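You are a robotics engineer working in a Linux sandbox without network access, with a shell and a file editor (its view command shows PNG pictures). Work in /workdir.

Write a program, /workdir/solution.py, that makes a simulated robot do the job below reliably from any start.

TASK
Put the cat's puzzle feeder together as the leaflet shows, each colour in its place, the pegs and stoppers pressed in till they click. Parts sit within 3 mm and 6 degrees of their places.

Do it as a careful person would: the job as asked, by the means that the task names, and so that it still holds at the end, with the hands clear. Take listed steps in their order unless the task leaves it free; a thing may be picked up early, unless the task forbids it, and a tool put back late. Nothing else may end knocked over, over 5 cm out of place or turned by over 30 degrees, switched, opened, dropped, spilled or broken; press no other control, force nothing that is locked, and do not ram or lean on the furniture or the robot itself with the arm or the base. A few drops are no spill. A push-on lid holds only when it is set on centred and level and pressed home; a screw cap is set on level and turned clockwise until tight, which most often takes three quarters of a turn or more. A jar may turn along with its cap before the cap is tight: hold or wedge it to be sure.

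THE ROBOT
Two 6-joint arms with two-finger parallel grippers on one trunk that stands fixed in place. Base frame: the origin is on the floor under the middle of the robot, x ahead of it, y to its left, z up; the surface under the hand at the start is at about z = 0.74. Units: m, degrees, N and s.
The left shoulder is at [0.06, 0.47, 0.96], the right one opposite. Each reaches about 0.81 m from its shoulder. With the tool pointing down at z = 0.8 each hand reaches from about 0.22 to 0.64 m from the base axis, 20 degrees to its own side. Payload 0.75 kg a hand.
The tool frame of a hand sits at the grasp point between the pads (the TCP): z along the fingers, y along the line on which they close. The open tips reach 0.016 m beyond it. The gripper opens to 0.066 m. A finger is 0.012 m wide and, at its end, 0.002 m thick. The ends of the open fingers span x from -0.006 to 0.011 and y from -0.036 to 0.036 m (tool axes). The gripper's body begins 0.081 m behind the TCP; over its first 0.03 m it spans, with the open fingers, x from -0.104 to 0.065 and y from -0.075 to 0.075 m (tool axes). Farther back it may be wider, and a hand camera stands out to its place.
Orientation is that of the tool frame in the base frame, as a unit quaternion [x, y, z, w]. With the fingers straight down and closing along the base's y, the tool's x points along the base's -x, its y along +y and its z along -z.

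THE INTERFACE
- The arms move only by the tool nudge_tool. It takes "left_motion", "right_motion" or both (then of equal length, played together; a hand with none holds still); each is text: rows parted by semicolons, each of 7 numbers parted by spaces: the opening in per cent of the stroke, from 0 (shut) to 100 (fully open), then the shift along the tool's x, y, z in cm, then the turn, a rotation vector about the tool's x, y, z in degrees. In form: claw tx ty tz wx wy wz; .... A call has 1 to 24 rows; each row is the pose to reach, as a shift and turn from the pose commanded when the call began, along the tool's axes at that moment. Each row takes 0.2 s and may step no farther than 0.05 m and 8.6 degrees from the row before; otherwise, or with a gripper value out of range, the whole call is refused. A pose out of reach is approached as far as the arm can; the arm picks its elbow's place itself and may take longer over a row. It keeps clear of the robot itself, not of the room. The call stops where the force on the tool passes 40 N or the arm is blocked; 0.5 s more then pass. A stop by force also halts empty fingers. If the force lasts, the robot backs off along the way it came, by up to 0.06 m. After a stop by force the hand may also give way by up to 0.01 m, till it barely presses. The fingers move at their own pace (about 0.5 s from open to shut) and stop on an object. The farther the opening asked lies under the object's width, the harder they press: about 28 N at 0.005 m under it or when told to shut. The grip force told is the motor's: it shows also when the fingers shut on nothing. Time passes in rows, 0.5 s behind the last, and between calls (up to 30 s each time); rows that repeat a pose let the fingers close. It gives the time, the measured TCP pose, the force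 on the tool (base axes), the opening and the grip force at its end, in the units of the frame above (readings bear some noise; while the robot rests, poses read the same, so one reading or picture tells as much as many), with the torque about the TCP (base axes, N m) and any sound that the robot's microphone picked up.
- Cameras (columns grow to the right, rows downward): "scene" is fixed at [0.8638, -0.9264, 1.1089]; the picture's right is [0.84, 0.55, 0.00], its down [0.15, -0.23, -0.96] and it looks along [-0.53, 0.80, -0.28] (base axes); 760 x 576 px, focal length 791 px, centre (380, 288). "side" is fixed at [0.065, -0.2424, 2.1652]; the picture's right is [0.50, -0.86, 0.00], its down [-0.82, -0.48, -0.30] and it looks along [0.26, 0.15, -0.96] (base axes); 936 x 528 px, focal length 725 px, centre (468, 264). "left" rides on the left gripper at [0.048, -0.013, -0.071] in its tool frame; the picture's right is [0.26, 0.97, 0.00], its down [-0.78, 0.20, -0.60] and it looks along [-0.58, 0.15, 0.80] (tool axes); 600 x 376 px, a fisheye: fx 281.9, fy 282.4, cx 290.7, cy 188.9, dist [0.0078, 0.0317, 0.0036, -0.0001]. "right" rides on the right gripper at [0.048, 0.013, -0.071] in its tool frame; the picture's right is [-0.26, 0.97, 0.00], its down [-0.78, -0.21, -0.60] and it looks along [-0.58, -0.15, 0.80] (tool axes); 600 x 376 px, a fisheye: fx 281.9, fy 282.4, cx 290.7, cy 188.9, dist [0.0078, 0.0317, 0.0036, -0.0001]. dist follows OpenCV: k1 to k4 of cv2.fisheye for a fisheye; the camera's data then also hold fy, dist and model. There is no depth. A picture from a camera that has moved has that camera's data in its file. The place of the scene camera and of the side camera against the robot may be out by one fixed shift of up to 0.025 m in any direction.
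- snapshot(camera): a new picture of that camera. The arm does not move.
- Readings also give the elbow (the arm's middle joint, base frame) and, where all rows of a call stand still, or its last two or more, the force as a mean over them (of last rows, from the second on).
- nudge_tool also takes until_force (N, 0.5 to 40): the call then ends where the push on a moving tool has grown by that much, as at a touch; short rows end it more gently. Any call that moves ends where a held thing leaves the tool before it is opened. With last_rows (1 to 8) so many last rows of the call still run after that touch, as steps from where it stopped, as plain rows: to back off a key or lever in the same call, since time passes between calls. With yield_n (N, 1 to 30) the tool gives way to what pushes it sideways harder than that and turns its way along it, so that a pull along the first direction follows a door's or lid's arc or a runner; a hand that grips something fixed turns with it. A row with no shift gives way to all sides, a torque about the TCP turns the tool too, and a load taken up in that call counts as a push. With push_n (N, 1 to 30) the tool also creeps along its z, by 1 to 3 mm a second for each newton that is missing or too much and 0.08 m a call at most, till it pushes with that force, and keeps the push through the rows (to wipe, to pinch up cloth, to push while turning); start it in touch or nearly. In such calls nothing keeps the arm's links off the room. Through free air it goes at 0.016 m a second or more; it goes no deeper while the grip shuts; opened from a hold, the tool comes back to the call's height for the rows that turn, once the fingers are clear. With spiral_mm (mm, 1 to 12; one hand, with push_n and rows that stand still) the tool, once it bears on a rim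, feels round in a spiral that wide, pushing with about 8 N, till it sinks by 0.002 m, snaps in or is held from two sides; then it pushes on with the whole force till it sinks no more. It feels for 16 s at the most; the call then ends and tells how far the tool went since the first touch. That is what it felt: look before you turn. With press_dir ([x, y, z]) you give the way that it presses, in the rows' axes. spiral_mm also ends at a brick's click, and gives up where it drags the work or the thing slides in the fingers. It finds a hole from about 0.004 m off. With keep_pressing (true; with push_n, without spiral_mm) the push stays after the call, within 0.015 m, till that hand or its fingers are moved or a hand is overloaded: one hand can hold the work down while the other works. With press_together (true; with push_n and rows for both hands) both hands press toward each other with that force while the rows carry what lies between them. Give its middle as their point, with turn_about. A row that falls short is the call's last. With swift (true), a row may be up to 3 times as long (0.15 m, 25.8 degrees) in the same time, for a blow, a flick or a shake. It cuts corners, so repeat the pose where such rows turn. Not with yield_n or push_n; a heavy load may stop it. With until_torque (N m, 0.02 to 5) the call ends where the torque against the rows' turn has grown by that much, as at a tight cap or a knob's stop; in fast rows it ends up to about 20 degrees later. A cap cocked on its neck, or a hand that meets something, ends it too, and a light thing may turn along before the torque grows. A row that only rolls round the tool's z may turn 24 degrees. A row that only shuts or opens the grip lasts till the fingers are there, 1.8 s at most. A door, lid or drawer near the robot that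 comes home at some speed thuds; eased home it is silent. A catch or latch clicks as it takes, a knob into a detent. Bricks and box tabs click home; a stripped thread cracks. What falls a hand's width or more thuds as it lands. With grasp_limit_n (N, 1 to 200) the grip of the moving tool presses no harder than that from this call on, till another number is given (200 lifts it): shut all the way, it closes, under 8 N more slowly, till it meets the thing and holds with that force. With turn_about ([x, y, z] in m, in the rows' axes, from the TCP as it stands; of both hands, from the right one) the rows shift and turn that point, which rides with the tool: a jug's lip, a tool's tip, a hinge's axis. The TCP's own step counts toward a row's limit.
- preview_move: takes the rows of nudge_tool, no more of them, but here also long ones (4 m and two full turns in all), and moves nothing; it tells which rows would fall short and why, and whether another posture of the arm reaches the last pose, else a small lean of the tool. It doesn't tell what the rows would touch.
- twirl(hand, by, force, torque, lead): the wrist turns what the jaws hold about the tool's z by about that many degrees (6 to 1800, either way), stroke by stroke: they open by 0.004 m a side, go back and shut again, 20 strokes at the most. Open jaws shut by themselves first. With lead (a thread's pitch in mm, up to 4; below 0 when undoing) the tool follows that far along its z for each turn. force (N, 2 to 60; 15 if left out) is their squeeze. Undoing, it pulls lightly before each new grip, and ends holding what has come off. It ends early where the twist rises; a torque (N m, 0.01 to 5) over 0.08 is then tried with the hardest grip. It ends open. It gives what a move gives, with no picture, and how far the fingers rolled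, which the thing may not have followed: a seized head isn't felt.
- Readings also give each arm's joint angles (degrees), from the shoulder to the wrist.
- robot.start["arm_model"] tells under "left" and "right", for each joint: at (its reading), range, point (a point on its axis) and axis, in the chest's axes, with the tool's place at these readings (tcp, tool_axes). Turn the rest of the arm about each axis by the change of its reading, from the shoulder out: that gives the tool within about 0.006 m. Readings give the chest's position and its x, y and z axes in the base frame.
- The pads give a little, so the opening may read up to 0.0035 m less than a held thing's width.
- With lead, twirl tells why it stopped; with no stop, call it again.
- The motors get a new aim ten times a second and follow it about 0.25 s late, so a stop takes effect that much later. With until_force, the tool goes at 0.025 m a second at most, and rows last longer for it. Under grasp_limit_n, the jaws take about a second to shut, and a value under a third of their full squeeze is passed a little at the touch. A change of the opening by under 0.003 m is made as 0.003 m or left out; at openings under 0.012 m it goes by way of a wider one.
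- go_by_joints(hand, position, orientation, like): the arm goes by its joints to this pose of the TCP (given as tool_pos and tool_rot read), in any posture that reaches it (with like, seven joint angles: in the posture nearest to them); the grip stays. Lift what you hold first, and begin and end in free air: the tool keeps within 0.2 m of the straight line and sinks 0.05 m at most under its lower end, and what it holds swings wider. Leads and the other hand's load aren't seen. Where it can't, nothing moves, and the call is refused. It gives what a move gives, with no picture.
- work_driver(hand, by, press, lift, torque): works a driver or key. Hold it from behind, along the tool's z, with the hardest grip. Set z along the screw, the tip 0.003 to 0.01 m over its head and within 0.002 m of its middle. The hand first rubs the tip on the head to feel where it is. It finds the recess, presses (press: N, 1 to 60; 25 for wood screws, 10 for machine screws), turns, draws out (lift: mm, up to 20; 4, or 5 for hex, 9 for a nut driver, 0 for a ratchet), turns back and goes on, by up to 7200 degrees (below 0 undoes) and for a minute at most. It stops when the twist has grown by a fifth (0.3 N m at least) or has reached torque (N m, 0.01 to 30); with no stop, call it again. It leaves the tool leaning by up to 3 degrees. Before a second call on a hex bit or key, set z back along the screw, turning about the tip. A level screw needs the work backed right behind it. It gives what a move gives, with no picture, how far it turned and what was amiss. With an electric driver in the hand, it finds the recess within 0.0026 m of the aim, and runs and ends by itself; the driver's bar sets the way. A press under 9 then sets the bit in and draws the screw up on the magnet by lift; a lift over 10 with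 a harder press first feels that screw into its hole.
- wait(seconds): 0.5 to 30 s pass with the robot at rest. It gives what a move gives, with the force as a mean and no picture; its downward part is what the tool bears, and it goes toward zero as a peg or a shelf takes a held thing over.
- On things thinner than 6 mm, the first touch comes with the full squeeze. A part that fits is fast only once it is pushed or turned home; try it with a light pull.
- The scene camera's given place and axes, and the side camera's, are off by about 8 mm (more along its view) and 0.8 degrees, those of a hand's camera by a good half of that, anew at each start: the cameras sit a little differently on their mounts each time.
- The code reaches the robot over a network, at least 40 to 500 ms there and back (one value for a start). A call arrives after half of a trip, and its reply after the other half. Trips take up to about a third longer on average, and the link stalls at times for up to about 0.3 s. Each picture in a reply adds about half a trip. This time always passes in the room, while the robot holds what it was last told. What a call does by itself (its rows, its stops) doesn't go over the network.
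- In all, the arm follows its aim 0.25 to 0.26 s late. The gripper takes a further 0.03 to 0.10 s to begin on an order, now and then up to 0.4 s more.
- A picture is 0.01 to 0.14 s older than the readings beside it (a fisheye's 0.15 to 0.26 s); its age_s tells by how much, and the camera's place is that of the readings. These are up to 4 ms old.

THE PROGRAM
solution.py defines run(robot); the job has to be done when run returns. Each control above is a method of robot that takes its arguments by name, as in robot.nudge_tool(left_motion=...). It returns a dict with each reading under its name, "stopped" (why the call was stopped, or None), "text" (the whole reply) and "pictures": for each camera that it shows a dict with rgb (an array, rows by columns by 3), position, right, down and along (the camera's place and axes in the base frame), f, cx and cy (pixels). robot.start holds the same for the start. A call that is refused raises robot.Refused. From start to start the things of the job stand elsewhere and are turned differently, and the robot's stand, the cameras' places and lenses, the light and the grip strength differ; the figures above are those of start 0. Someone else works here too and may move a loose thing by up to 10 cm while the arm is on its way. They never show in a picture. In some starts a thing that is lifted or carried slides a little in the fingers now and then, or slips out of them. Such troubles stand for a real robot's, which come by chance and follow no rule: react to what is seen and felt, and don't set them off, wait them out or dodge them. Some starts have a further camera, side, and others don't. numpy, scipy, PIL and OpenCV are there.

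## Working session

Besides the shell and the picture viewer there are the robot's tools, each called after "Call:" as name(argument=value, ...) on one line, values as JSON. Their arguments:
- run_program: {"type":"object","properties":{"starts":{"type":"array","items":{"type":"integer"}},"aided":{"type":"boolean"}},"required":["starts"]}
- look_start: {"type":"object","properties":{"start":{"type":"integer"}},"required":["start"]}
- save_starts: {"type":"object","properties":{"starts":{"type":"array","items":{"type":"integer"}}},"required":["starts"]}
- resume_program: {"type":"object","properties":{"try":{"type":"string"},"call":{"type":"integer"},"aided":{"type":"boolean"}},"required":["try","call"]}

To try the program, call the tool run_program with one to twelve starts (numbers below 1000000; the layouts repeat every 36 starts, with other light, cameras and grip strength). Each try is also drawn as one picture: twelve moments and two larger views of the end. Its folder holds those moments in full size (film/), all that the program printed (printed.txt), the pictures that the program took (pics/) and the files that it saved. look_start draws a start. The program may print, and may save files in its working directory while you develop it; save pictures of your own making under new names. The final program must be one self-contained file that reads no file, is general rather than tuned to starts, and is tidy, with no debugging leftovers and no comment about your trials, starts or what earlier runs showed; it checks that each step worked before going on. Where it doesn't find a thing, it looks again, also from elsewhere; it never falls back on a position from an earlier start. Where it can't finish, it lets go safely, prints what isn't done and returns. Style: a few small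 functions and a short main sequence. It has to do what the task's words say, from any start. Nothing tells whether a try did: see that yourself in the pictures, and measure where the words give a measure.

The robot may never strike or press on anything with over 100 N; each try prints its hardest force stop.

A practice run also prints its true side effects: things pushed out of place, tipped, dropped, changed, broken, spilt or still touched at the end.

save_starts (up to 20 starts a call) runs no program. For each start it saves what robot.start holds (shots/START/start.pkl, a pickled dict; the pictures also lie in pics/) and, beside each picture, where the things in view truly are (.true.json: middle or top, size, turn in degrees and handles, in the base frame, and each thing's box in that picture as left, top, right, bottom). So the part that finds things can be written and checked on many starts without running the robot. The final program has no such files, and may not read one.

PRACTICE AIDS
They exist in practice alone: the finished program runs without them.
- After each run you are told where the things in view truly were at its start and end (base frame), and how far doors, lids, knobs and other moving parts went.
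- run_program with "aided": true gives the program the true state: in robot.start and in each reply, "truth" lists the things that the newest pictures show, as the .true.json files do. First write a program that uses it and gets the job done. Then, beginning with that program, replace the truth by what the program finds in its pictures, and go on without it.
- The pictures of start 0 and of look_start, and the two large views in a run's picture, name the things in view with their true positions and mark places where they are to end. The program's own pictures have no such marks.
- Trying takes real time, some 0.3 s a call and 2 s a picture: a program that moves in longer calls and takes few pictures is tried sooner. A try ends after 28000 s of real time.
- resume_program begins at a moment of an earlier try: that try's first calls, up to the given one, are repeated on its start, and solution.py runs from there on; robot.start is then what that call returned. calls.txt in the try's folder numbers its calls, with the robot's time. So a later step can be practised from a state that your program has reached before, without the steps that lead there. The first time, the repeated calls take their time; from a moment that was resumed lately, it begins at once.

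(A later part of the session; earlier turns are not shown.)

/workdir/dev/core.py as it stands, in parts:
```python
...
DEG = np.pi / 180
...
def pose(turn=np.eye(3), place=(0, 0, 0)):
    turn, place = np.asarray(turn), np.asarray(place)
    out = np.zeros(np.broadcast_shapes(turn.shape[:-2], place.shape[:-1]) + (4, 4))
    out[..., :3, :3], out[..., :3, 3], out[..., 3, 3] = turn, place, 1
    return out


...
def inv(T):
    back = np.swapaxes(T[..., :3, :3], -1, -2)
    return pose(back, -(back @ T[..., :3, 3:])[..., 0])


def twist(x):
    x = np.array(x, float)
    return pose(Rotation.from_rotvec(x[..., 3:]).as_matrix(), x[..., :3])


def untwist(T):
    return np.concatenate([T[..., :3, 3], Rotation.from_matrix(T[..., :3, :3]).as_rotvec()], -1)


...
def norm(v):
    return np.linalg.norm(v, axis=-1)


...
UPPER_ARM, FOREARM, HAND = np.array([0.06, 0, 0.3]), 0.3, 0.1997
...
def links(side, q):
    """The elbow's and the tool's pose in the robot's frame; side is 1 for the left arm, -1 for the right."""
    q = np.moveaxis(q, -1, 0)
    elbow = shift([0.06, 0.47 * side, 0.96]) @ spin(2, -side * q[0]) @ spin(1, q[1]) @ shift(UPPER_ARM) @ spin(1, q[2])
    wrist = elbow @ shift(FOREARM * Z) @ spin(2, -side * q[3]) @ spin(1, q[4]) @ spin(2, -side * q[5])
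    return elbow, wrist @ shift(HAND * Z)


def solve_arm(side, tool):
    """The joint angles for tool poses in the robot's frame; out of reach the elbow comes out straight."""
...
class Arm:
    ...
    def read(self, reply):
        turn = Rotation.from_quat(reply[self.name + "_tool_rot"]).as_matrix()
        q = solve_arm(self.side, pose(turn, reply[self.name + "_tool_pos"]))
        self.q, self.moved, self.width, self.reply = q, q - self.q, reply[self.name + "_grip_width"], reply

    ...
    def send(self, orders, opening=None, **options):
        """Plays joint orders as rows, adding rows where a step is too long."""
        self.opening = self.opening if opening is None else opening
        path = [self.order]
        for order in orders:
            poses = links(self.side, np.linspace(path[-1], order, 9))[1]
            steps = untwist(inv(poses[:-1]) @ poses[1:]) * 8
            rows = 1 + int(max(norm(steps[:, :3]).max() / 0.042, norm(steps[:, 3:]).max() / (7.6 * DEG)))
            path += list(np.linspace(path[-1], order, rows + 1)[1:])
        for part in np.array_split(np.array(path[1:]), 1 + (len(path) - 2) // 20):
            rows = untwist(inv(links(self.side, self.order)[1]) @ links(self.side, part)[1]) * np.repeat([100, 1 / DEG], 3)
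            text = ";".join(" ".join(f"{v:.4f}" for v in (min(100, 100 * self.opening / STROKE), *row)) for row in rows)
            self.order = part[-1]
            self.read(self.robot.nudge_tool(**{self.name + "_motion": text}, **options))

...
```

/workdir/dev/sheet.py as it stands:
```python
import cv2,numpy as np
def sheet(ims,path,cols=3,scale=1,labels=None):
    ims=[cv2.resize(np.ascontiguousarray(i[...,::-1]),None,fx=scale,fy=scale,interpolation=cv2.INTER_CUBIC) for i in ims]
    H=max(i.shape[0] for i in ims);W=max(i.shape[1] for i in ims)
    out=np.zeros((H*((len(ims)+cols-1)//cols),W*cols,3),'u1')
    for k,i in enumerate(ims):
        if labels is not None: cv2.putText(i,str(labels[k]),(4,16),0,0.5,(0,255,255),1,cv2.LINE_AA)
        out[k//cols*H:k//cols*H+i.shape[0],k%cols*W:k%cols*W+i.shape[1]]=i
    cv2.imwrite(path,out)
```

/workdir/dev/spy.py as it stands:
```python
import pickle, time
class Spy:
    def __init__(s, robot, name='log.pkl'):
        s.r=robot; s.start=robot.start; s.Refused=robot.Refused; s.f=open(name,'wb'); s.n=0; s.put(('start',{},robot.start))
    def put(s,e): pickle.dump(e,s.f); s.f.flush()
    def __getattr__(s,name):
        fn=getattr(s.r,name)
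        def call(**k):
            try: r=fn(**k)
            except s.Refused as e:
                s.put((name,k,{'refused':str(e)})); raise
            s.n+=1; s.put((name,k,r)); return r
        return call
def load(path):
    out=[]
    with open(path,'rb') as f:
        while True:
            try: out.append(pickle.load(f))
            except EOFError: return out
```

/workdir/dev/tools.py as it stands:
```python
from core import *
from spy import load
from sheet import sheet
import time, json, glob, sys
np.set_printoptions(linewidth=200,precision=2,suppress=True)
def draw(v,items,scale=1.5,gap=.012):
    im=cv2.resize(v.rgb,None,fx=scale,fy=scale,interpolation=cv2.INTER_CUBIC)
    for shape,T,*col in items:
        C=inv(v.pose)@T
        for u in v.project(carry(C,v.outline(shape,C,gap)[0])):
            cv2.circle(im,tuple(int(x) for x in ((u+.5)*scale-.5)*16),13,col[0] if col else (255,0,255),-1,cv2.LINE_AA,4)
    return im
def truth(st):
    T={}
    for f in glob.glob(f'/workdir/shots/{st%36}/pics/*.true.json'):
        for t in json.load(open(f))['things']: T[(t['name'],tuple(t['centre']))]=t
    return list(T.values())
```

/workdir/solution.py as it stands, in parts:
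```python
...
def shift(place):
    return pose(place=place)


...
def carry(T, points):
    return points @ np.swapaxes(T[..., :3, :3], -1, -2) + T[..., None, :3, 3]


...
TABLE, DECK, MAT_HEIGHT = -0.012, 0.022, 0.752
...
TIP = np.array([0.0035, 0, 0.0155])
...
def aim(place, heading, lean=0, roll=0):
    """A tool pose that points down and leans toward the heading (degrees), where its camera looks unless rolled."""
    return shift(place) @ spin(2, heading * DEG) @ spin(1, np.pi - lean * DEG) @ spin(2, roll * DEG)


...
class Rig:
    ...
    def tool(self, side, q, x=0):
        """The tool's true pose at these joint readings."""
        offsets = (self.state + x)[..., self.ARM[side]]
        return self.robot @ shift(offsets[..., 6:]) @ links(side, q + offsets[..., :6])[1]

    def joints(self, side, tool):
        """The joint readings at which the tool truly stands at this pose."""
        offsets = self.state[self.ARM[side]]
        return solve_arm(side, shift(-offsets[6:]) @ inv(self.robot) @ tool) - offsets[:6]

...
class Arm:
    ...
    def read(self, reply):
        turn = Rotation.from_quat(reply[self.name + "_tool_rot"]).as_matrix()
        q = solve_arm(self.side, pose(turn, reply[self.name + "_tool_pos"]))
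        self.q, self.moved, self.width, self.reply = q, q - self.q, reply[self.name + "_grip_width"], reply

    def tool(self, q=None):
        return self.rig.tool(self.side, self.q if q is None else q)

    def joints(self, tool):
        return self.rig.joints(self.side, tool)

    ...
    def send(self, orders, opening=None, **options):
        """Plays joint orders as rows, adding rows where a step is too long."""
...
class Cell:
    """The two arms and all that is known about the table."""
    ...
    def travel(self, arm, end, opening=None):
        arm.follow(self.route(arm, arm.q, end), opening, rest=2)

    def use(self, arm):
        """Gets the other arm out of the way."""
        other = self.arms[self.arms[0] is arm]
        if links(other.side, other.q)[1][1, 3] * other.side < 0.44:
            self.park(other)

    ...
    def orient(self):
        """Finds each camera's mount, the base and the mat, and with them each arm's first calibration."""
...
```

```bash
cd /workdir; head -36 runs/007_start72/exp.txt; head -18 runs/007_start80/exp.txt
```

```text
travel [-0.56  3.44  8.94] [-0.38 -0.78 -0.35  0.86 -0.   -0.61] lag [-0.1  -0.32  0.55  1.16  0.4  -0.11]
step 0.04 [-1.34  2.26  0.03] [ 0.06  0.23 -0.33 -0.31 -0.33  0.04] lag [-0.14 -0.09 -0.48  0.85  0.07 -0.46]
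step 0.015 [-1.36 -2.94  1.49] [ 0.05 -0.47  0.53  1.1  -0.14  0.08] lag [ 0.33 -0.56  0.05  0.8  -0.08 -0.38]
step 0 [-0.7  -0.07 -0.03] [-0.    0.12 -0.27  0.32  0.33 -0.46] lag [ 0.33 -0.43  0.63  1.13  0.13  0.04]
step 0 [0.11 2.6  8.85] [-0.12 -1.16  0.41 -0.23 -0.55  0.12] lag [ 0.21  0.66  0.26  0.9  -0.15 -0.38]
step 0 [-1.58  1.29  8.29] [-0.13 -1.05  0.27  0.85 -0.32 -0.41] lag [-0.33 -0.6   1.17  0.55 -0.52  0.09]
step 0 [-2.21  0.14  0.18] [ 0.12  0.23 -0.52  0.35  0.43  0.11] lag [-0.2  -0.36  0.65  0.9  -0.08 -0.39]
step 0 [-1.57  4.66  7.44] [-0.22 -0.6  -0.31  0.39 -0.39 -1.14] lag [ 0.06  1.22 -0.46  1.29  0.01 -0.64]
up [1.55 2.5  3.46] [-0.21 -0.34 -0.04 -0.33 -0.16 -0.18] lag [-0.41  0.88  0.86  0.96 -0.36 -0.82]
travel [-5.21  0.91  8.71] [ 0.17 -0.69 -0.41  0.66 -0.41 -0.38] lag [-0.03  0.82 -0.56  0.96 -0.01 -0.88]
step 0.04 [-2.1   1.61  8.14] [ 0.09 -0.87 -0.11 -0.26  0.14  0.34] lag [ 0.37 -0.49 -0.67  0.69  0.13 -0.54]
step 0.015 [-0.76 -1.29 -0.37] [ 0.08 -0.01  0.14 -0.61 -0.25  0.8 ] lag [ 0.45 -0.5  -0.53  0.09 -0.12  0.26]
step 0 [-2.59  2.62  1.66] [ 0.03  0.2  -0.69  0.64  0.17 -0.71] lag [ 0.48 -0.3   0.21  0.34 -0.03 -0.21]
step 0 [-2.93  2.1   7.47] [-0.14 -0.75 -0.07 -1.56 -0.57  2.16] lag [ 0.34  0.76 -0.22 -1.22 -0.17  1.66]
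step 0 [-0.83  1.12  6.13] [-0.13 -0.78 -0.01  1.88 -0.18 -1.64] lag [-0.33 -0.4  -0.23  0.66 -0.38  0.02]
step 0 [-0.22  0.3   2.83] [-0.06 -0.4   0.18 -0.91 -0.18  0.83] lag [-0.39 -0.8  -0.05 -0.24 -0.55  0.33]
step 0 [-1.11  0.03 -0.76] [ 0.21  0.24 -0.26  0.05  0.34 -0.19] lag [-0.18 -0.56  0.64 -0.25 -0.21  0.31]
up [ 0.5  -0.98  5.45] [ 0.01 -0.92  0.4   0.31 -0.05  0.04] lag [ 0.29  0.59  1.05  0.06 -0.27  0.35]
travel [-3.47  0.81 10.96] [-0.04 -1.04 -0.49  0.87  0.27  0.31] lag [-0.24 -0.59  0.41  0.57  0.07 -0.19]
step 0.04 [-1.43 -0.23  3.06] [ 0.01 -0.44  0.15  0.34 -0.32 -0.49] lag [-0.23 -1.03 -0.    0.91  0.08 -0.68]
step 0.015 [ 0.19  0.65 -3.23] [ 0.05  0.54 -0.24 -0.51  0.05  0.25] lag [-0.18 -0.49 -0.24  0.4   0.14 -0.43]
step 0 [-3.08 -0.9   2.74] [ 0.09 -0.21 -0.31  0.96  0.09 -0.73] lag [-0.09  1.57 -0.55  0.66  0.23 -0.23]
step 0 [-3.09  1.13  3.48] [ 0.02 -0.19 -0.4   0.39 -0.07 -0.38] lag [ 0.3   0.26 -0.95  1.04  0.33 -0.88]
step 0 [0.44 0.86 2.63] [ 0.07 -0.21 -0.16 -0.5   0.52  0.34] lag [ 0.37  0.04 -1.11  0.55  0.32 -0.54]
step 0 [ 0.8  -0.71  0.67] [-0.16 -0.25  0.22  0.71 -0.05 -0.51] lag [ 0.2  -0.21 -0.89  0.41  0.35 -0.01]
step 0 [-3.46  3.02  4.33] [-0.11 -0.18 -0.55  0.25 -0.25 -0.07] lag [-0.31 -0.38  0.35  0.66  0.1  -0.57]
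up [-1.42 -1.99  7.03] [ 0.24 -0.97  0.22  0.2   0.15  0.04] lag [-0.07  0.81  0.57 -0.1  -0.05  0.54]
travel [-3.08  2.63 10.64] [-0.07 -0.99 -0.12  0.54 -0.55 -0.21] lag [ 0.21 -0.53  0.78  0.24 -0.15  0.29]
step 0.04 [-1.86  1.82  1.67] [-0.09  0.22 -0.78  0.53  0.5  -0.37] lag [-0.29 -0.31 -0.93  0.83  0.35 -0.87]
step 0.015 [ 0.97 -0.29 -0.33] [-0.15 -0.    0.01  0.44  0.23 -0.4 ] lag [-0.44 -0.31 -0.92  1.27  0.59 -1.26]
step 0 [ 0.27 -1.89 -2.27] [ 0.24  0.19  0.03 -0.6   0.3   0.76] lag [-0.2  -0.12 -0.89  0.67  0.88 -0.5 ]
step 0 [-1.46  1.15  5.8 ] [-0.12 -0.78  0.45  0.73 -0.82 -0.27] lag [ 0.16  1.08 -0.44  0.43  0.06  0.23]
step 0 [-2.21  2.66  8.71] [-0.14 -0.82 -0.17  0.64 -0.1  -0.46] lag [-0.34 -0.36  0.73  1.07 -0.3  -0.96]
step 0 [-0.91  0.73  0.82] [ 0.08  0.1  -0.39 -0.27  0.33  0.45] lag [-0.26 -0.25 -0.54  0.8   0.03 -0.51]
step 0 [-3.23  0.79  8.07] [-0.   -0.81 -0.08  0.99 -0.04 -0.93] lag [ 0.28  1.04 -0.63  0.69  0.36 -0.43]
up [-0.56  1.07  5.93] [-0.07 -0.49 -0.32  0.19  0.44 -0.19] lag [ 0.2   0.56  0.58  0.88  0.24 -0.69]
travel [-3.99  0.21 10.91] [ 0.18 -1.03 -0.05 -0.02 -0.38  0.89] lag [ 0.46 -0.59 -0.2   0.28  0.02  0.39]
step 0.04 [-1.02  0.84  0.35] [-0.03  0.11 -0.27  0.31 -0.11 -0.68] lag [ 0.43 -0.48 -0.47  0.58 -0.09 -0.3 ]
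step 0.015 [-0.7   0.32  0.8 ] [-0.03 -0.03 -0.2   1.16 -0.09 -1.43] lag [ 0.4  -0.51 -0.67  1.75 -0.19 -1.73]
step 0 [1.15 0.76 0.05] [-0.01  0.02  0.18 -1.99  0.27  2.26] lag [ 0.4  -0.49 -0.49 -0.25  0.07  0.53]
step 0 [-2.56  1.27  1.2 ] [-0.14  0.08 -0.33 -0.17 -0.74  0.34] lag [ 0.26 -0.41  0.57 -0.47 -0.34  0.87]
step 0 [-1.55  3.17  8.45] [-0.08 -0.67 -0.34  0.39  0.09 -0.4 ] lag [-0.28  1.1  -0.49 -0.08 -0.25  0.48]
step 0 [-3.25  0.53  6.96] [ 0.06 -0.68  0.04 -0.68 -0.49  0.94] lag [-0.23 -0.24 -0.45 -0.38 -0.09  0.44]
step 0 [-0.76 -0.74  1.85] [ 0.1  -0.27  0.17 -0.24 -0.05  0.51] lag [-0.13 -0.51 -0.28 -0.62 -0.25  1.01]
up [-2.86  1.65  9.62] [-0.01 -0.77 -0.45  1.37 -0.05 -1.14] lag [ 0.27  1.    0.45  0.74 -0.3  -0.13]
travel [-3.55  1.22 11.23] [ 0.05 -0.91 -0.33  0.97  0.07 -0.52] lag [ 0.33 -0.44  0.57  0.67 -0.13 -0.02]
step 0.04 [-1.18  1.59  1.88] [ 0.    0.   -0.28 -0.06 -0.1   0.09] lag [ 0.33 -0.44 -0.43  0.61  0.3   0.07]
step 0.015 [0.33 0.35 0.05] [-0.01  0.01 -0.06 -0.37  0.09  0.26] lag [ 0.32 -0.43 -0.49  0.24  0.38  0.33]
step 0 [ 0.43  0.25 -0.15] [-0.01  0.01 -0.02 -0.35  0.04  0.23] lag [ 0.31 -0.42 -0.51 -0.11  0.42  0.57]
step 0 [-1.08 -0.11 -0.26] [-0.01  0.05  0.13  1.16 -0.5  -1.  ] lag [ 0.3  -0.36 -0.38  0.86 -0.08 -0.44]
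step 0 [-0.5   1.74  1.04] [-0.03  0.13 -0.53 -0.55  0.42  0.54] lag [ 0.27 -0.23  0.37  0.3   0.22  0.04]
step 0 [-3.93  2.66 10.51] [-0.03 -0.81 -0.33  1.64 -0.09 -1.49] lag [ 0.24  1.04 -0.48  1.34  0.31 -0.99]
step 0 [-0.04  1.64  7.72] [-0.09 -0.87  0.15 -0.14  0.02 -0.08] lag [ 0.15 -0.4  -0.33  1.2  -0.18 -1.07]
up [-0.47  2.21 10.47] [-0.1  -1.01 -0.04 -0.03 -0.05 -0.3 ] lag [-0.3   0.84  0.86  1.17 -0.24 -1.37]
```

```bash
cd /workdir/dev; cat > u4.py <<'E'
from tools import *
from scipy.optimize import least_squares
def rd(r,h): return pose(Rotation.from_quat(r[h+'_tool_rot']).as_matrix(),r[h+'_tool_pos'])
def data(run,side):
    h='left' if side>0 else 'right'; L=load(f'../runs/{run}/log.pkl'); T0=rd(L[0][2],h); C=np.eye(4); calls=[]
    for m,k,r in L[1:]:
        if m=='nudge_tool' and h+'_motion' in k:
            rows=np.array([[float(v) for v in x.split()] for x in k[h+'_motion'].split(';')])[:,1:]*np.repeat([.01,DEG],3)
            P=C@twist(rows); C=P[-1]; calls.append((P,solve_arm(side,rd(r,h))))
    return T0,calls
def levers(side,q):
    # gravity torque proxies
    e,T=links(side,q); w=T[:3,3]-HAND*T[:3,2]; s=np.array([.06,.47*side,.96])
    d=1e-6; out=[]
    def U(q):
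        e,T=links(side,q); w=T[2,3]-HAND*T[2,2]
        return np.array([e[2,3],w,T[2,3]-.1*T[2,2]])
    m=np.array([.9,.6,.9])
    return np.array([-(U(q+d*np.eye(6)[j])-U(q))@m/d*9.81 for j in range(6)])
for run in sys.argv[1:]:
  for side in (-1,1):
    T0,calls=data(run,side); q0=solve_arm(side,T0); G=np.array([levers(side,q) for P,q in calls])
    def model(p):
        E=T0@twist(p[:6]*np.repeat([1e-3,DEG],3)); out=[]; prev=q0
        for (P,q),g in zip(calls,G):
            c=solve_arm(side,E@P); mid=np.r_[0,p[6:10],0]*g*DEG; w=(p[10:16]+np.r_[0,p[16:18],0,0,0]*abs(g))*DEG
            x=prev
            for ci in c: x=np.clip(x,ci+mid-w,ci+mid+w)
            out.append((q-x)/DEG); prev=q
        return np.array(out)
    p0=np.r_[np.zeros(6),.2,.1,.1,.1,.3,.3,.3,.3,.3,.4,.05,.05]
    r=least_squares(lambda p:np.r_[model(p).ravel(),(p-p0)*np.r_[[.01]*6,[.1]*12]],p0,loss='soft_l1',f_scale=.1)
    print(run,side,len(calls),'E',r.x[:6],'sag',r.x[6:10],'w',r.x[10:16],r.x[16:],'rms',model(r.x).std(0),'g',G.mean(0))
E
export OMP_NUM_THREADS=1; python u4.py 007_start72 007_start73 007_start80 007_start96 007_start100
```

```text
007_start72 -1 44 E [-0.32 -0.23 -7.95 -1.1  -0.55  0.06] sag [0.1  0.13 0.83 0.37] w [0.25 0.31 1.68 0.13 0.07 0.33] [ 0.04 -0.29] rms [0.12 0.22 0.31 0.36 0.26 0.42] g [0.   8.26 3.84 0.05 0.14 0.  ]
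007_start72 1 9 E [-0.53 -0.7  -0.66  0.27 -0.08 -0.29] sag [ 0.08 -0.    0.18  0.29] w [0.02 0.08 0.39 0.22 0.   0.01] [0.07 0.01] rms [0.21 0.19 0.23 0.33 0.3  0.27] g [ 0.    7.13  4.36 -0.02  0.    0.  ]
007_start73 -1 44 E [ -0.84   1.19 -11.01  -1.1   -0.88   0.16] sag [0.13 0.15 0.06 0.26] w [0.22 0.27 0.29 0.06 0.1  0.29] [0.06 0.03] rms [0.16 0.12 0.23 0.37 0.19 0.41] g [0.   8.06 3.75 0.1  0.08 0.  ]
007_start73 1 9 E [ 1.77 -0.53 -5.18  0.53 -0.63  0.13] sag [ 0.13  0.04 -0.53  0.14] w [ 0.19  0.67 -0.44  0.    0.17  0.34] [-0.   0.2] rms [0.05 0.18 0.17 0.22 0.15 0.15] g [0.   7.05 4.34 0.   0.   0.  ]
007_start80 -1 44 E [ -0.11   0.77 -10.21  -1.18  -0.83  -0.03] sag [0.13 0.09 0.98 0.59] w [0.27 0.14 0.68 0.16 0.05 0.31] [ 0.07 -0.06] rms [0.12 0.07 0.14 0.46 0.19 0.53] g [0.   8.86 3.98 0.04 0.18 0.  ]
007_start80 1 9 E [-0.91 -0.74 -6.2   0.32 -0.97  0.2 ] sag [ 0.12  0.13  0.33 -0.13] w [0.14 0.11 0.71 0.05 0.11 0.22] [ 0.07 -0.06] rms [0.1  0.15 0.2  0.08 0.19 0.18] g [ 0.    7.44  4.37 -0.01  0.02  0.  ]
007_start96 -1 44 E [ 0.73 -0.4  -8.47 -1.1  -0.47  0.13] sag [ 0.13  0.15  0.06 -0.4 ] w [ 0.22  0.3  -0.27  0.17  0.06  0.29] [0.06 0.19] rms [0.11 0.15 0.2  0.47 0.21 0.5 ] g [0.   8.21 3.86 0.06 0.17 0.  ]
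007_start96 1 9 E [-0.08 -0.84 -7.33  1.12 -0.68  0.21] sag [0.07 0.18 0.46 1.22] w [0.1  0.44 3.01 0.17 0.11 0.27] [-0.08 -0.58] rms [0.18 0.55 0.15 0.1  0.19 0.18] g [ 0.    7.32  4.35 -0.07 -0.    0.  ]
007_start100 -1 44 E [ 0.42 -0.17 -7.86 -1.1  -0.4   0.19] sag [0.12 0.1  0.   0.75] w [0.23 0.39 0.69 0.2  0.16 0.27] [ 0.04 -0.03] rms [0.12 0.11 0.21 0.83 0.19 0.9 ] g [ 0.    7.45  3.62 -0.01  0.22  0.  ]
007_start100 1 9 E [ 0.93 -0.57 -7.91  0.74 -0.92  0.09] sag [ 0.15  0.09 -1.13  0.71] w [ 0.17  0.58 -3.66  0.13  0.02  0.32] [0.03 0.96] rms [0.2  0.19 0.31 0.09 0.18 0.22] g [ 0.    7.41  4.38 -0.04  0.01  0.  ]
```

```bash
cd /workdir; grep -h "go_by_joints" runs/005_start3/solution.py runs/004_start3/solution.py dev/*.py | head -5; cat > dev/probe8.py <<'E'
import sys,time; sys.path.insert(0,'/workdir/dev')
from spy import Spy
import pickle
def run(robot):
    robot=Spy(robot); cell=Cell(robot); cell.orient()
    a=cell.arms[0]; cell.use(a); E=open('exp.txt','w'); np.set_printoptions(linewidth=200,precision=2,suppress=True)
    def sync(q):
        T=links(a.side,q)[1]; a.read(robot.go_by_joints(hand=a.name,position=T[:3,3].tolist(),orientation=Rotation.from_matrix(T[:3,:3]).as_quat().tolist())); a.order=q
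    def rep(tag):
        r=a.reply; print(tag,'tip',carry(a.tool(),TIP[None])[0]*1e3,'cmd',carry(a.tool(a.order),TIP[None])[0]*1e3,'lag',np.degrees(a.q-a.order),'F',r['right_contact_force'],r.get('right_mean force'),r['stopped'],'t',r['time_s'],file=E,flush=True)
    H=[]
    for lean in (0,45):
        spot=carry(cell.rig.base,np.array([[.0,.005,DECK]]))[0]
        T=aim(spot+.07*Z,125,lean)@shift(-TIP); q=a.joints(T); cell.travel(a,q,0); rep('travel'); sync(q); rep('sync')
        for d in np.r_[1.5,np.arange(1.3,-1.6,-.2),np.arange(-1.3,1.6,.2)]:
            a.send([q+d*DEG*np.array([.5,1,1,1,.7,1])]*2); H.append((lean,a.order,a.q))
        pickle.dump(H,open('H.pkl','wb'))
        def down(dz,n,**k):
            T=a.tool(a.order); a.send([a.joints(shift(-dz*t*Z)@T) for t in np.linspace(0,1,n+1)[1:]],**k)
        sync(q); down(.04,2); rep('down 40')
        down(.05,10,until_force=4); rep('until 4'); print(a.reply['text'],file=E)
        down(0,2); rep('still'); down(-.04,2); rep('up 40'); sync(q); rep('sync')
        down(.06,3); rep('down 60')
        for k in range(6): down(.006,1); down(0,2); rep('down 6')
        down(-.07,3); rep('up 70'); sync(q); down(.055,3); rep('down 55')
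        down(0,10,push_n=15); rep('push 15'); print(a.reply['text'],file=E)
        down(0,2); rep('still'); down(-.04,2); rep('up 40'); sync(q); down(.055,3); rep('down 55')
        down(0,3,push_n=15,spiral_mm=3,press_dir=list(-a.tool()[2,:3])); rep('spiral'); print(a.reply['text'],file=E)
        down(0,2); rep('still'); down(-.04,2); rep('up 40'); sync(q)
E
cat src/p*.py dev/probe8.py > solution.py
```

```text
        return robot.go_by_joints(hand=h,position=list(p),orientation=Rot.from_matrix(T[:3,:3]).as_quat().tolist())
        try: r=robot.go_by_joints(hand=h,position=list(p),orientation=Rot.from_matrix(T[:3,:3]).as_quat().tolist())
```

Call:
run_program(starts=[72,80])

```text
start 72: the program ran to its end; ended at 196 s after 135 calls; force stops 0; side effects: none; picture: runs/008_start72/film.png
truly, at the start (base frame, m): puzzle feeder base middle [0.445, -0.056, 0.763], turned -89.0 degrees; wavy fence middle [0.365, -0.302, 0.771], turned -89.0 degrees; wavy fence middle [0.365, -0.348, 0.771], turned -89.0 degrees; wavy fence middle [0.366, -0.394, 0.771], turned -89.0 degrees; treat well middle [0.472, 0.359, 0.767], turned -180.0 degrees; treat well middle [0.293, 0.17, 0.767], turned -148.0 degrees; treat well middle [0.298, 0.313, 0.767], turned -101.0 degrees; knob cover middle [0.568, 0.159, 0.766], turned 62.0 degrees; knob cover middle [0.388, 0.236, 0.766], turned 161.0 degrees; knob cover middle [0.591, 0.343, 0.761], turned -99.0 degrees; forked post middle [0.464, 0.309, 0.794], turned -89.0 degrees; forked post middle [0.465, 0.249, 0.794], turned -89.0 degrees; treat drum middle [0.574, 0.247, 0.771], turned 170.0 degrees; tall peg middle [0.484, -0.464, 0.761], turned -92.0 degrees; short peg middle [0.367, -0.573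, 0.749], turned 75.0 degrees; tall peg middle [0.293, -0.287, 0.761], turned 58.0 degrees
truly, at the end (base frame, m): puzzle feeder base middle [0.442, -0.026, 0.763], turned -89.0 degrees; wavy fence middle [0.365, -0.302, 0.771], turned -89.0 degrees; wavy fence middle [0.365, -0.348, 0.771], turned -89.0 degrees; wavy fence middle [0.366, -0.394, 0.771], turned -89.0 degrees; treat well middle [0.472, 0.359, 0.767], turned -180.0 degrees; treat well middle [0.293, 0.17, 0.767], turned -148.0 degrees; treat well middle [0.298, 0.313, 0.767], turned -101.0 degrees; knob cover middle [0.568, 0.159, 0.766], turned 62.0 degrees; knob cover middle [0.389, 0.236, 0.766], turned 161.0 degrees; knob cover middle [0.592, 0.343, 0.761], turned -99.0 degrees; forked post middle [0.464, 0.309, 0.794], turned -89.0 degrees; forked post middle [0.465, 0.249, 0.794], turned -89.0 degrees; treat drum middle [0.574, 0.247, 0.771], turned 170.0 degrees; tall peg middle [0.484, -0.464, 0.761], turned -92.0 degrees; short peg middle [0.367, -0.573, 0.749], turned 75.0 degrees; tall peg middle [0.293, -0.287, 0.761], turned 58.0 degrees

start 80: the program ran to its end; ended at 194 s after 135 calls; force stops 0; side effects: none; picture: runs/008_start80/film.png
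truly, at the start (base frame, m): puzzle feeder base middle [0.502, 0.008, 0.763], turned -90.0 degrees; wavy fence middle [0.415, -0.235, 0.771], turned -90.0 degrees; wavy fence middle [0.414, -0.281, 0.771], turned -90.0 degrees; wavy fence middle [0.414, -0.327, 0.771], turned -90.0 degrees; treat well middle [0.378, 0.421, 0.767], turned -168.0 degrees; treat well middle [0.374, 0.304, 0.767], turned -90.0 degrees; treat well middle [0.613, 0.423, 0.767], turned 51.0 degrees; knob cover middle [0.452, 0.444, 0.76], turned -58.0 degrees; knob cover middle [0.352, 0.171, 0.766], turned -89.0 degrees; knob cover middle [0.533, 0.444, 0.76], turned -19.0 degrees; forked post middle [0.53, 0.373, 0.794], turned -90.0 degrees; forked post middle [0.529, 0.313, 0.794], turned -90.0 degrees; treat drum middle [0.653, 0.324, 0.769], turned 27.0 degrees; tall peg middle [0.63, -0.287, 0.761], turned 6.0 degrees; short peg middle [0.629, -0.202, 0.761], turned -6.0 degrees; tall peg middle [0.374, -0.122, 0.761], turned -14.0 degrees
truly, at the end (base frame, m): puzzle feeder base middle [0.502, 0.008, 0.763], turned -90.0 degrees; wavy fence middle [0.415, -0.235, 0.771], turned -90.0 degrees; wavy fence middle [0.415, -0.281, 0.771], turned -90.0 degrees; wavy fence middle [0.414, -0.327, 0.771], turned -90.0 degrees; treat well middle [0.378, 0.421, 0.767], turned -168.0 degrees; treat well middle [0.374, 0.304, 0.767], turned -90.0 degrees; treat well middle [0.613, 0.423, 0.767], turned 51.0 degrees; knob cover middle [0.452, 0.445, 0.76], turned -57.0 degrees; knob cover middle [0.352, 0.171, 0.766], turned -89.0 degrees; knob cover middle [0.533, 0.444, 0.76], turned -19.0 degrees; forked post middle [0.53, 0.373, 0.794], turned -90.0 degrees; forked post middle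 [0.529, 0.313, 0.794], turned -90.0 degrees; treat drum middle [0.653, 0.324, 0.769], turned 28.0 degrees; tall peg middle [0.63, -0.287, 0.761], turned 6.0 degrees; short peg middle [0.629, -0.201, 0.761], turned -6.0 degrees; tall peg middle [0.374, -0.122, 0.761], turned -14.0 degrees
```

```bash
cd /workdir; cut -c1-230 runs/008_start72/exp.txt | grep -v -E '^(left_|chest|right_(tool|joint|elbow|grip|grasp|wrist|contact|mean))' ; cd dev; python - <<'E'
from tools import *
import pickle
W=np.full((760,1500,3),255,np.uint8)
for r,run in enumerate(['008_start72','008_start80']):
  H=pickle.load(open(f'../runs/{run}/H.pkl','rb'))
  for l,lean in enumerate((0,45)):
    c=np.degrees([h[1] for h in H if h[0]==lean]); q=np.degrees([h[2] for h in H if h[0]==lean]); m=c[8]
    for j in range(6):
        pts=np.c_[125+250*j+(c[:,j]-m[j])*65,190+380*r-(q[:,j]-c[:,j]-(1 if j==1 else 0))*130]
        cv2.line(W,(250*j,190+380*r),(250*j+240,190+380*r),(200,200,200)); cv2.line(W,(250*j,190+380*r-65),(250*j+240,190+380*r-65),(230,230,230)); cv2.line(W,(250*j,190+380*r+65),(250*j+240,190+380*r+65),(230,230,230))
        cv2.polylines(W,[pts.astype(np.int32)],False,[(255,0,0),(0,0,255)][l],1,cv2.LINE_AA)
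        for p in pts: cv2.circle(W,tuple(p.astype(int)),2,[(255,0,0),(0,0,255)][l],-1)
cv2.imwrite('../pics/a.png',W)
E
```

```text
travel tip [ -3.39   6.88 103.21] cmd [ -3.67   7.34 102.4 ] lag [-0.22  0.23 -0.6   0.64  0.69 -0.59] F [-15.3, -15.5, 0.1] [-14.66, -14.48, -1.75] None t 21.1
sync tip [ 0.98  3.86 86.53] cmd [ 0.07  5.23 92.  ] lag [ 0.02  0.2   0.68  0.05 -0.48  0.06] F [1.6, 2.6, 3.1] None None t 22.1
down 40 tip [-1.52  3.25 44.88] cmd [ 0.07  5.23 52.  ] lag [ 0.21  1.35 -1.23  0.13  0.64  0.07] F [1.3, 2.8, 3.9] None None t 59.6
until 4 tip [-0.78  2.77 23.01] cmd [0.07 5.23 2.  ] lag [ 0.2  -1.61 -0.97  0.12  3.08  0.02] F [9.7, 10.2, 0.5] None stopped in row 7 (right hand): the force on the tool changed by as much as was asked; the commanded pose now li
time_s: 61.8
right joints allow a turn about the tool's z of: [160.0, -180.0]
stopped in row 7 (right hand): the force on the tool changed by as much as was asked; the commanded pose now lies on the row's line, as far along as the tool got
still tip [-0.89  2.86 23.01] cmd [0.07 5.23 2.  ] lag [ 0.2  -1.57 -1.06  0.12  3.12  0.02] F [9.7, 9.3, 1.2] [9.29, 9.59, 0.38] None t 62.9
up 40 tip [ 2.44 -0.28 49.42] cmd [ 0.07  5.23 42.  ] lag [ 0.15  0.12 -1.64  0.29  3.49  0.11] F [-0.3, -0.1, -4.5] None None t 64.1
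sync tip [ 5.24 -2.29 64.3 ] cmd [ 0.07  5.23 92.  ] lag [ 0.2   2.21  1.17  0.07 -0.36  0.07] F [-0.7, -0.3, -4.9] None None t 65.1
down 60 tip [ 0.47  2.55 26.7 ] cmd [ 0.07  5.23 32.  ] lag [ 0.17  0.43  0.21  0.02 -0.08  0.02] F [1.9, 2.5, 2.6] None None t 66.5
down 6 tip [ 0.78  2.27 22.9 ] cmd [ 0.07  5.23 26.  ] lag [0.17 0.14 0.35 0.02 0.07 0.02] F [4.1, 5.5, 8.4] [5.03, 5.27, 8.38] None t 68.5
down 6 tip [ 0.14  3.21 22.86] cmd [ 0.07  5.23 20.  ] lag [ 0.13 -0.49  0.41  0.05  0.22 -0.03] F [5.0, 6.3, 13.2] [5.04, 5.78, 12.93] None t 70.6
down 6 tip [-0.79  4.   22.9 ] cmd [ 0.07  5.23 14.  ] lag [ 0.1  -1.    0.22  0.14  0.61  0.02] F [0.6, 0.8, 16.5] [0.16, 0.3, 16.56] None t 72.7
down 6 tip [-2.03  4.93 23.06] cmd [0.07 5.23 8.  ] lag [ 0.15 -1.61  0.2   0.02  0.79  0.11] F [-2.4, -2.5, 21.6] [-2.82, -1.68, 22.0] None t 74.7
down 6 tip [-2.83  5.83 23.2 ] cmd [0.07 5.23 2.  ] lag [ 0.15 -2.11 -0.03  0.01  1.26 -0.01] F [-11.2, -11.6, 25.3] [-11.07, -10.75, 26.36] None t 76.8
down 6 tip [-4.45  7.33 23.28] cmd [ 0.07  5.23 -4.  ] lag [ 0.11 -2.67 -0.12  0.09  1.34 -0.04] F [-6.3, -5.7, 29.9] [-6.6, -5.95, 30.98] None t 78.9
up 70 tip [ 7.66 -3.5  36.09] cmd [ 0.07  5.23 66.  ] lag [ 0.09  1.95  2.13  0.17 -1.12 -0.1 ] F [-0.8, -0.4, -5.0] None None t 80.2
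down 55 tip [ 1.85  1.71 30.39] cmd [ 0.07  5.23 37.  ] lag [ 0.12  0.16  1.    0.08 -0.51  0.07] F [2.2, 2.8, 3.8] None None t 82.5
push 15 tip [ 0.25  3.09 22.91] cmd [ 0.07  5.23 37.  ] lag [ 0.12  0.38  2.04  0.09 -2.69  0.05] F [3.8, 4.2, 17.2] [3.39, 3.86, 13.78] None t 85.3
time_s: 85.3
right joints allow a turn about the tool's z of: [160.0, -180.0]
still tip [ 0.25  3.09 22.91] cmd [ 0.07  5.23 37.  ] lag [ 0.12  0.38  2.04  0.09 -2.69  0.05] F [2.7, 3.6, 16.8] [2.98, 3.32, 17.15] None t 86.4
up 40 tip [ 9.37 -4.6  24.57] cmd [ 0.07  5.23 77.  ] lag [ 0.11  3.12  4.26  0.03 -4.21 -0.06] F [-1.3, -1.0, -6.4] None None t 87.7
down 55 tip [ 2.15  1.93 32.29] cmd [ 0.07  5.23 37.  ] lag [ 0.08 -0.01  0.97  0.07 -0.3  -0.07] F [2.1, 2.8, 2.7] None None t 90.0
spiral tip [ 0.52  2.41 22.7 ] cmd [ 0.07  5.23 37.  ] lag [ 0.19  0.27  2.29 -0.01 -2.78  0.03] F [9.1, 11.5, 9.3] [1.5, 1.39, 10.45] None t 108.0
time_s: 108.0
right joints allow a turn about the tool's z of: [160.0, -180.0]
the right tool went since the first touch: [0.0004, 0.0016, 0.0]
still tip [ 0.52  2.41 22.7 ] cmd [ 0.07  5.23 37.  ] lag [ 0.19  0.27  2.29 -0.01 -2.78  0.03] F [10.0, 11.1, 7.8] [10.24, 11.19, 8.66] None t 109.1
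up 40 tip [10.07 -4.37 37.93] cmd [ 0.07  5.23 77.  ] lag [ 0.02  1.32  5.14  0.1  -3.85 -0.16] F [5.0, 5.8, -4.4] None None t 110.2
travel tip [ 1.25  3.74 88.42] cmd [ -4.46   4.61 108.37] lag [-0.12  1.9   0.31 -1.62  0.27  1.63] F [7.6, 9.1, -4.4] [7.79, 8.09, -4.72] None t 114.6
sync tip [ 3.09  2.33 84.41] cmd [ 0.07  5.23 92.  ] lag [0.07 0.42 0.5  0.24 0.08 0.15] F [-4.1, -3.5, 3.4] None None t 115.6
down 40 tip [ 2.89  0.67 44.78] cmd [ 0.07  5.23 52.  ] lag [ 0.22  0.35  0.38  2.75  0.1  -2.6 ] F [-3.0, -3.5, 5.0] None None t 153.4
until 4 tip [ 1.93  0.85 26.21] cmd [0.07 5.23 2.  ] lag [  0.26  -4.05   0.92  17.41  -1.09 -17.82] F [0.7, 0.5, -1.6] None stopped in row 6 (right hand): the force on the tool changed by as much as was asked; the commanded pose 
time_s: 155.3
right joints allow a turn about the tool's z of: [60.0, -280.0]
stopped in row 6 (right hand): the force on the tool changed by as much as was asked; the commanded pose now lies on the row's line, as far along as the tool got
still tip [ 1.78  0.92 26.35] cmd [0.07 5.23 2.  ] lag [  0.2   -4.07   0.88  17.66  -1.29 -18.07] F [0.7, 2.6, -0.8] [0.74, 1.83, -0.58] None t 156.5
up 40 tip [ 4.92  1.62 57.1 ] cmd [ 0.07  5.23 42.  ] lag [  0.13  -2.74   0.41  16.76   0.69 -17.1 ] F [5.1, 5.8, -7.6] None None t 157.6
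sync tip [ 5.84 -0.86 69.71] cmd [ 0.07  5.23 92.  ] lag [ 0.19  1.81  0.81 -1.08 -0.01  1.3 ] F [1.6, 1.8, -7.2] None None t 158.8
down 60 tip [ 2.    1.43 26.46] cmd [ 0.07  5.23 32.  ] lag [ 0.05  0.24  0.48 -0.05 -0.39 -0.16] F [-5.0, -3.3, 6.9] None None t 160.2
down 6 tip [ 0.27  3.69 26.53] cmd [ 0.07  5.23 26.  ] lag [ 0.04 -0.24  0.3  -0.27 -0.19 -0.2 ] F [-5.7, -7.3, 13.1] [-6.21, -6.58, 13.46] None t 162.3
down 6 tip [-1.96  6.55 26.57] cmd [ 0.07  5.23 20.  ] lag [ 0.07 -0.61 -0.15  0.95  0.08 -1.45] F [-6.5, -5.9, 16.4] [-6.52, -6.32, 16.11] None t 164.4
down 6 tip [-2.37 11.59 26.57] cmd [ 0.07  5.23 14.  ] lag [-0.26 -0.98 -0.36 -0.49  0.32 -0.18] F [-3.1, -2.8, 15.2] [-2.54, -3.54, 15.75] None t 166.5
down 6 tip [-4.51 13.6  26.88] cmd [0.07 5.23 8.  ] lag [-0.28 -1.51 -0.56 -0.07  0.33 -0.69] F [-3.2, -4.2, 19.5] [-3.4, -4.03, 19.04] None t 168.5
down 6 tip [-6.29 15.91 26.84] cmd [0.07 5.23 2.  ] lag [-0.26 -1.96 -0.69 -0.22  0.65 -0.67] F [-3.5, -4.1, 22.6] [-3.83, -4.88, 22.5] None t 170.6
down 6 tip [-8.75 18.63 26.83] cmd [ 0.07  5.23 -4.  ] lag [-0.21 -2.32 -1.08  0.66  0.9  -1.42] F [-4.8, -6.6, 25.5] [-4.48, -5.72, 25.66] None t 172.7
up 70 tip [ 5.52  3.38 46.87] cmd [ 0.07  5.23 66.  ] lag [-0.25  1.89  0.13 -0.57 -0.2   0.46] F [5.7, 5.7, -7.4] None None t 174.0
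down 55 tip [ 3.98  4.1  30.58] cmd [ 0.07  5.23 37.  ] lag [-0.27  0.4   0.15  2.48 -0.39 -2.33] F [-0.9, -2.4, 4.5] None None t 176.6
push 15 tip [-10.6   15.05  26.61] cmd [ 0.07  5.23 37.  ] lag [-0.18  3.26 -3.71 -0.22 -0.11 -0.39] F [-8.7, -7.5, 14.4] [-8.09, -8.18, 12.61] None t 179.3
time_s: 179.3
right joints allow a turn about the tool's z of: [70.0, -280.0]
still tip [-10.73  15.25  26.63] cmd [ 0.07  5.23 37.  ] lag [-0.19  3.29 -3.77 -0.12 -0.12 -0.5 ] F [-7.9, -7.4, 12.5] [-8.24, -6.89, 13.41] None t 180.4
up 40 tip [-6.71 10.85 40.85] cmd [ 0.07  5.23 77.  ] lag [-0.2   5.94 -3.68 -0.42 -0.47  0.18] F [3.4, 5.4, -7.9] None None t 181.6
down 55 tip [ 4.62  4.26 34.42] cmd [ 0.07  5.23 37.  ] lag [-0.23 -0.16  0.43  2.68 -0.13 -2.31] F [0.0, -0.7, 3.6] None None t 184.0
spiral tip [-1.91 -1.25 26.7 ] cmd [ 0.07  5.23 37.  ] lag [ 1.23  1.3   0.4  -5.28  1.82  6.63] F [-7.4, -9.6, 15.1] [-1.07, -2.02, 10.58] None t 191.9
time_s: 191.9
right joints allow a turn about the tool's z of: [60.0, -290.0]
the right tool went since the first touch: [-0.0054, 0.0063, -0.0001]
still tip [-2.   -1.2  26.67] cmd [ 0.07  5.23 37.  ] lag [ 1.19  1.3   0.41 -5.6   1.72  6.96] F [-6.8, -9.0, 12.9] [-7.35, -9.03, 13.05] None t 193.1
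up 40 tip [ 0.61 -6.88 41.38] cmd [ 0.07  5.23 77.  ] lag [ 1.15  3.75  0.54 -7.75  0.11  8.96] F [5.5, 5.9, -7.2] None None t 194.3
```

View /workdir/pics/a.png

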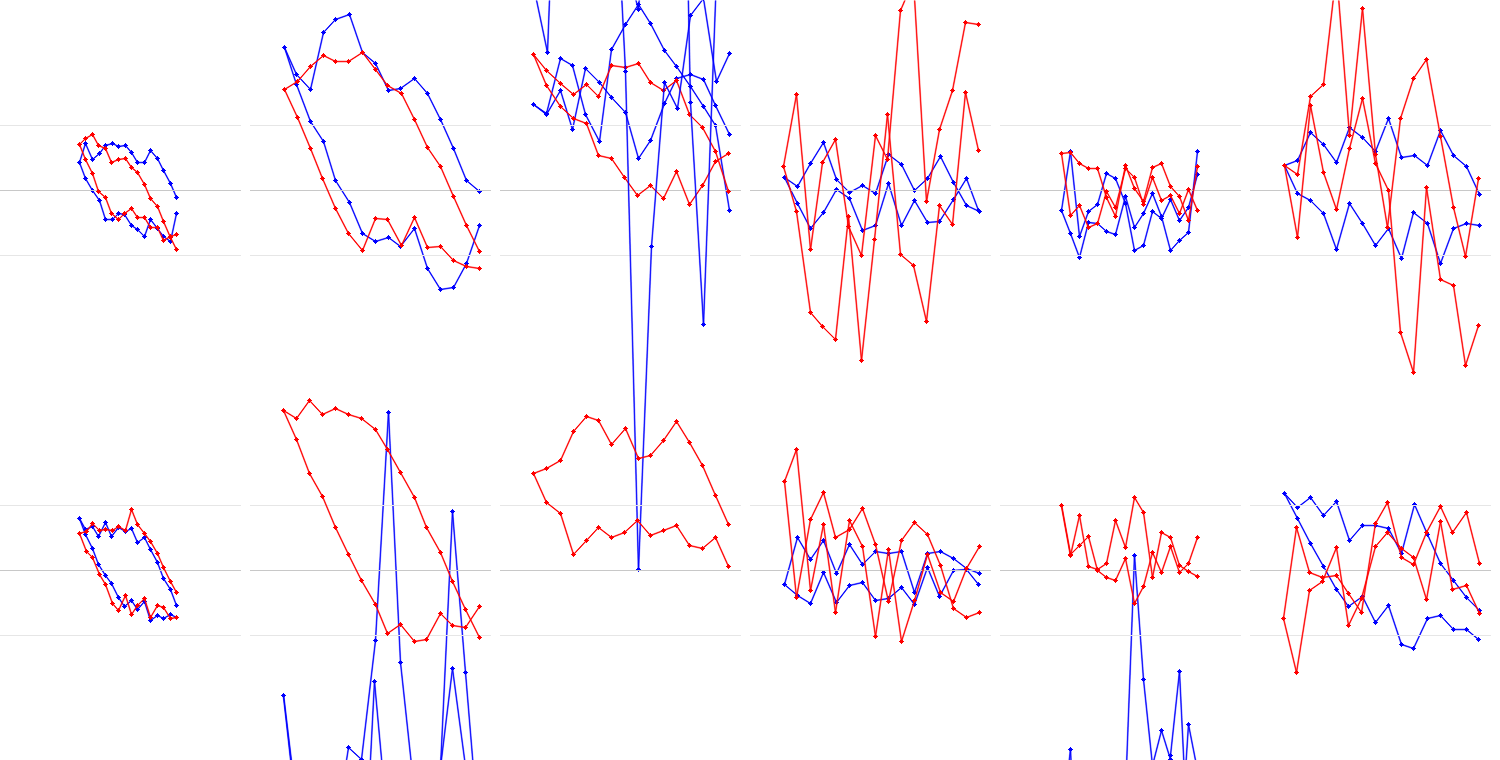

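```bash
cd /workdir/dev; python - <<'E'
from tools import *
import pickle
for run in ['008_start72','008_start80']:
  H=pickle.load(open(f'../runs/{run}/H.pkl','rb'))
  L=[r for m,k,r in load(f'../runs/{run}/log.pkl') if m=='nudge_tool' and 'right_motion' in k]
  for lean in (0,45):
    c=np.array([h[1] for h in H if h[0]==lean]); q=np.array([h[2] for h in H if h[0]==lean])
    print(run,lean,'q',np.degrees(c[8]))
    for seg in (slice(9,16),slice(23,30)):
        lag=(q-c)[seg].mean(0); d=untwist(inv(links(-1,c[seg]+lag)[1])@links(-1,q[seg])[1])*np.repeat([1e3,1/DEG],3)
        print('  lag',np.degrees(lag),'sd',np.degrees((q-c)[seg].std(0)),'cart sd',d.std(0))
    if lean==45:
      for qi in q[9:16]:
        r=min(L,key=lambda r:norm(np.array(r['right_tool_pos'])-links(-1,qi)[1][:3,3])); print(np.degrees(qi),r['right_joint angles'],r['right_tool_pos'],r['right_tool_rot'])
E
```

```text
008_start72 0 q [44.78 52.61 43.81  0.43 86.54 13.28]
  lag [ 0.3   2.1   0.75  0.11 -0.04  0.33] sd [0.06 0.2  0.25 0.12 0.21 0.11] cart sd [0.84 0.44 1.71 0.14 0.23 0.12]
  lag [-0.32  0.46  0.65 -0.11 -0.27 -0.34] sd [0.05 0.17 0.23 0.14 0.14 0.14] cart sd [0.75 0.57 1.1  0.16 0.24 0.17]
008_start72 45 q [ 49.57  28.7  101.58 -64.35  17.16  77.05]
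  lag [0.33 1.95 0.86 0.04 0.12 0.21] sd [0.07 0.1  0.11 0.43 0.17 0.36] cart sd [0.73 0.34 0.6  0.09 0.13 0.07]
  lag [-0.27  0.59  0.03 -0.16 -0.03  0.27] sd [0.08 0.13 0.11 0.59 0.1  0.54] cart sd [1.13 0.67 0.58 0.08 0.21 0.19]
[ 49.71  30.56 102.33 -65.06  16.81  77.56] [49.7, 30.7, 0.0, 102.2, -64.8, 16.9, 77.3] [0.454, -0.0863, 0.8357] [-0.247, 0.9, 0.071, 0.353]
[ 49.59  30.29 101.9  -65.03  16.82  76.97] [49.6, 30.4, 0.0, 101.8, -65.0, 16.9, 76.8] [0.4569, -0.0847, 0.8409] [-0.249, 0.897, 0.072, 0.358]
[ 49.59  30.09 101.79 -64.56  16.91  76.31] [49.6, 30.2, 0.0, 101.7, -64.7, 16.9, 76.4] [0.4573, -0.0842, 0.8431] [-0.25, 0.896, 0.072, 0.359]
[ 49.52  29.94 101.51 -64.94  16.77  76.39] [49.5, 30.0, 0.0, 101.5, -64.9, 16.8, 76.3] [0.4592, -0.0827, 0.8466] [-0.251, 0.894, 0.074, 0.363]
[ 49.5   29.65 101.4  -65.81  16.67  76.71] [49.5, 29.7, 0.0, 101.3, -65.6, 16.7, 76.4] [0.4606, -0.0814, 0.8507] [-0.254, 0.891, 0.075, 0.368]
[ 49.37  29.34 101.3  -64.81  16.61  75.49] [49.4, 29.4, 0.0, 101.2, -64.6, 16.6, 75.2] [0.4615, -0.0814, 0.8537] [-0.255, 0.891, 0.076, 0.369]
[ 49.23  29.07 101.22 -65.57  16.46  75.84] [49.2, 29.1, 0.0, 101.1, -65.2, 16.5, 75.4] [0.4634, -0.0811, 0.8573] [-0.256, 0.888, 0.077, 0.373]
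008_start80 0 q [ 46.16  69.72  11.11   0.77 101.48  11.87]
  lag [ 0.32 -0.77  5.66  0.09 -2.55  0.45] sd [0.05 0.53 1.   0.13 0.6  0.12] cart sd [0.37 0.25 4.82 0.17 0.27 0.09]
  lag [-0.32 -0.64  4.8  -0.11 -2.24 -0.44] sd [0.06 1.08 1.85 0.11 0.99 0.11] cart sd [0.59 0.42 5.46 0.05 0.48 0.13]
008_start80 45 q [ 49.76  42.43  74.69 -30.85  24.25  40.8 ]
  lag [ 0.31  2.21  0.96  0.36  0.21 -0.1 ] sd [0.02 0.05 0.17 0.27 0.2  0.22] cart sd [1.27 0.28 0.41 0.09 0.19 0.14]
  lag [-0.3   0.55  0.27 -0.13 -0.01  0.06] sd [0.05 0.07 0.07 0.23 0.14 0.21] cart sd [0.45 0.39 0.4  0.1  0.11 0.27]
[ 50.    44.39  75.46 -30.58  24.5   40.27] [50.0, 44.5, 0.0, 75.4, -30.6, 24.4, 40.3] [0.5005, -0.0106, 0.8308] [-0.272, 0.898, 0.084, 0.334]
[ 49.87  44.22  75.44 -30.94  24.02  40.22] [49.9, 44.3, 0.0, 75.4, -31.0, 24.1, 40.3] [0.5025, -0.01, 0.8338] [-0.274, 0.896, 0.086, 0.339]
[ 49.77  44.07  75.28 -31.2   23.84  40.16] [49.8, 44.2, 0.0, 75.1, -31.2, 23.9, 40.1] [0.5044, -0.0094, 0.8371] [-0.275, 0.894, 0.087, 0.343]
[ 49.67  43.83  74.95 -31.06  23.71  39.95] [49.7, 43.9, 0.0, 74.8, -31.2, 23.9, 40.0] [0.5065, -0.0081, 0.8421] [-0.274, 0.892, 0.09, 0.347]
[ 49.62  43.73  74.53 -31.46  23.97  39.78] [49.6, 43.8, 0.0, 74.4, -31.4, 24.1, 39.7] [0.5088, -0.0077, 0.8459] [-0.276, 0.89, 0.088, 0.351]
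[ 49.46  43.39  74.27 -32.26  23.52  39.93] [49.5, 43.5, 0.0, 74.1, -32.0, 23.6, 39.7] [0.5124, -0.0065, 0.8528] [-0.278, 0.886, 0.09, 0.36]
[ 49.35  43.26  74.03 -31.57  23.77  39.03] [49.3, 43.3, 0.0, 73.9, -31.6, 23.7, 39.0] [0.5134, -0.0067, 0.8551] [-0.279, 0.886, 0.09, 0.36]
```

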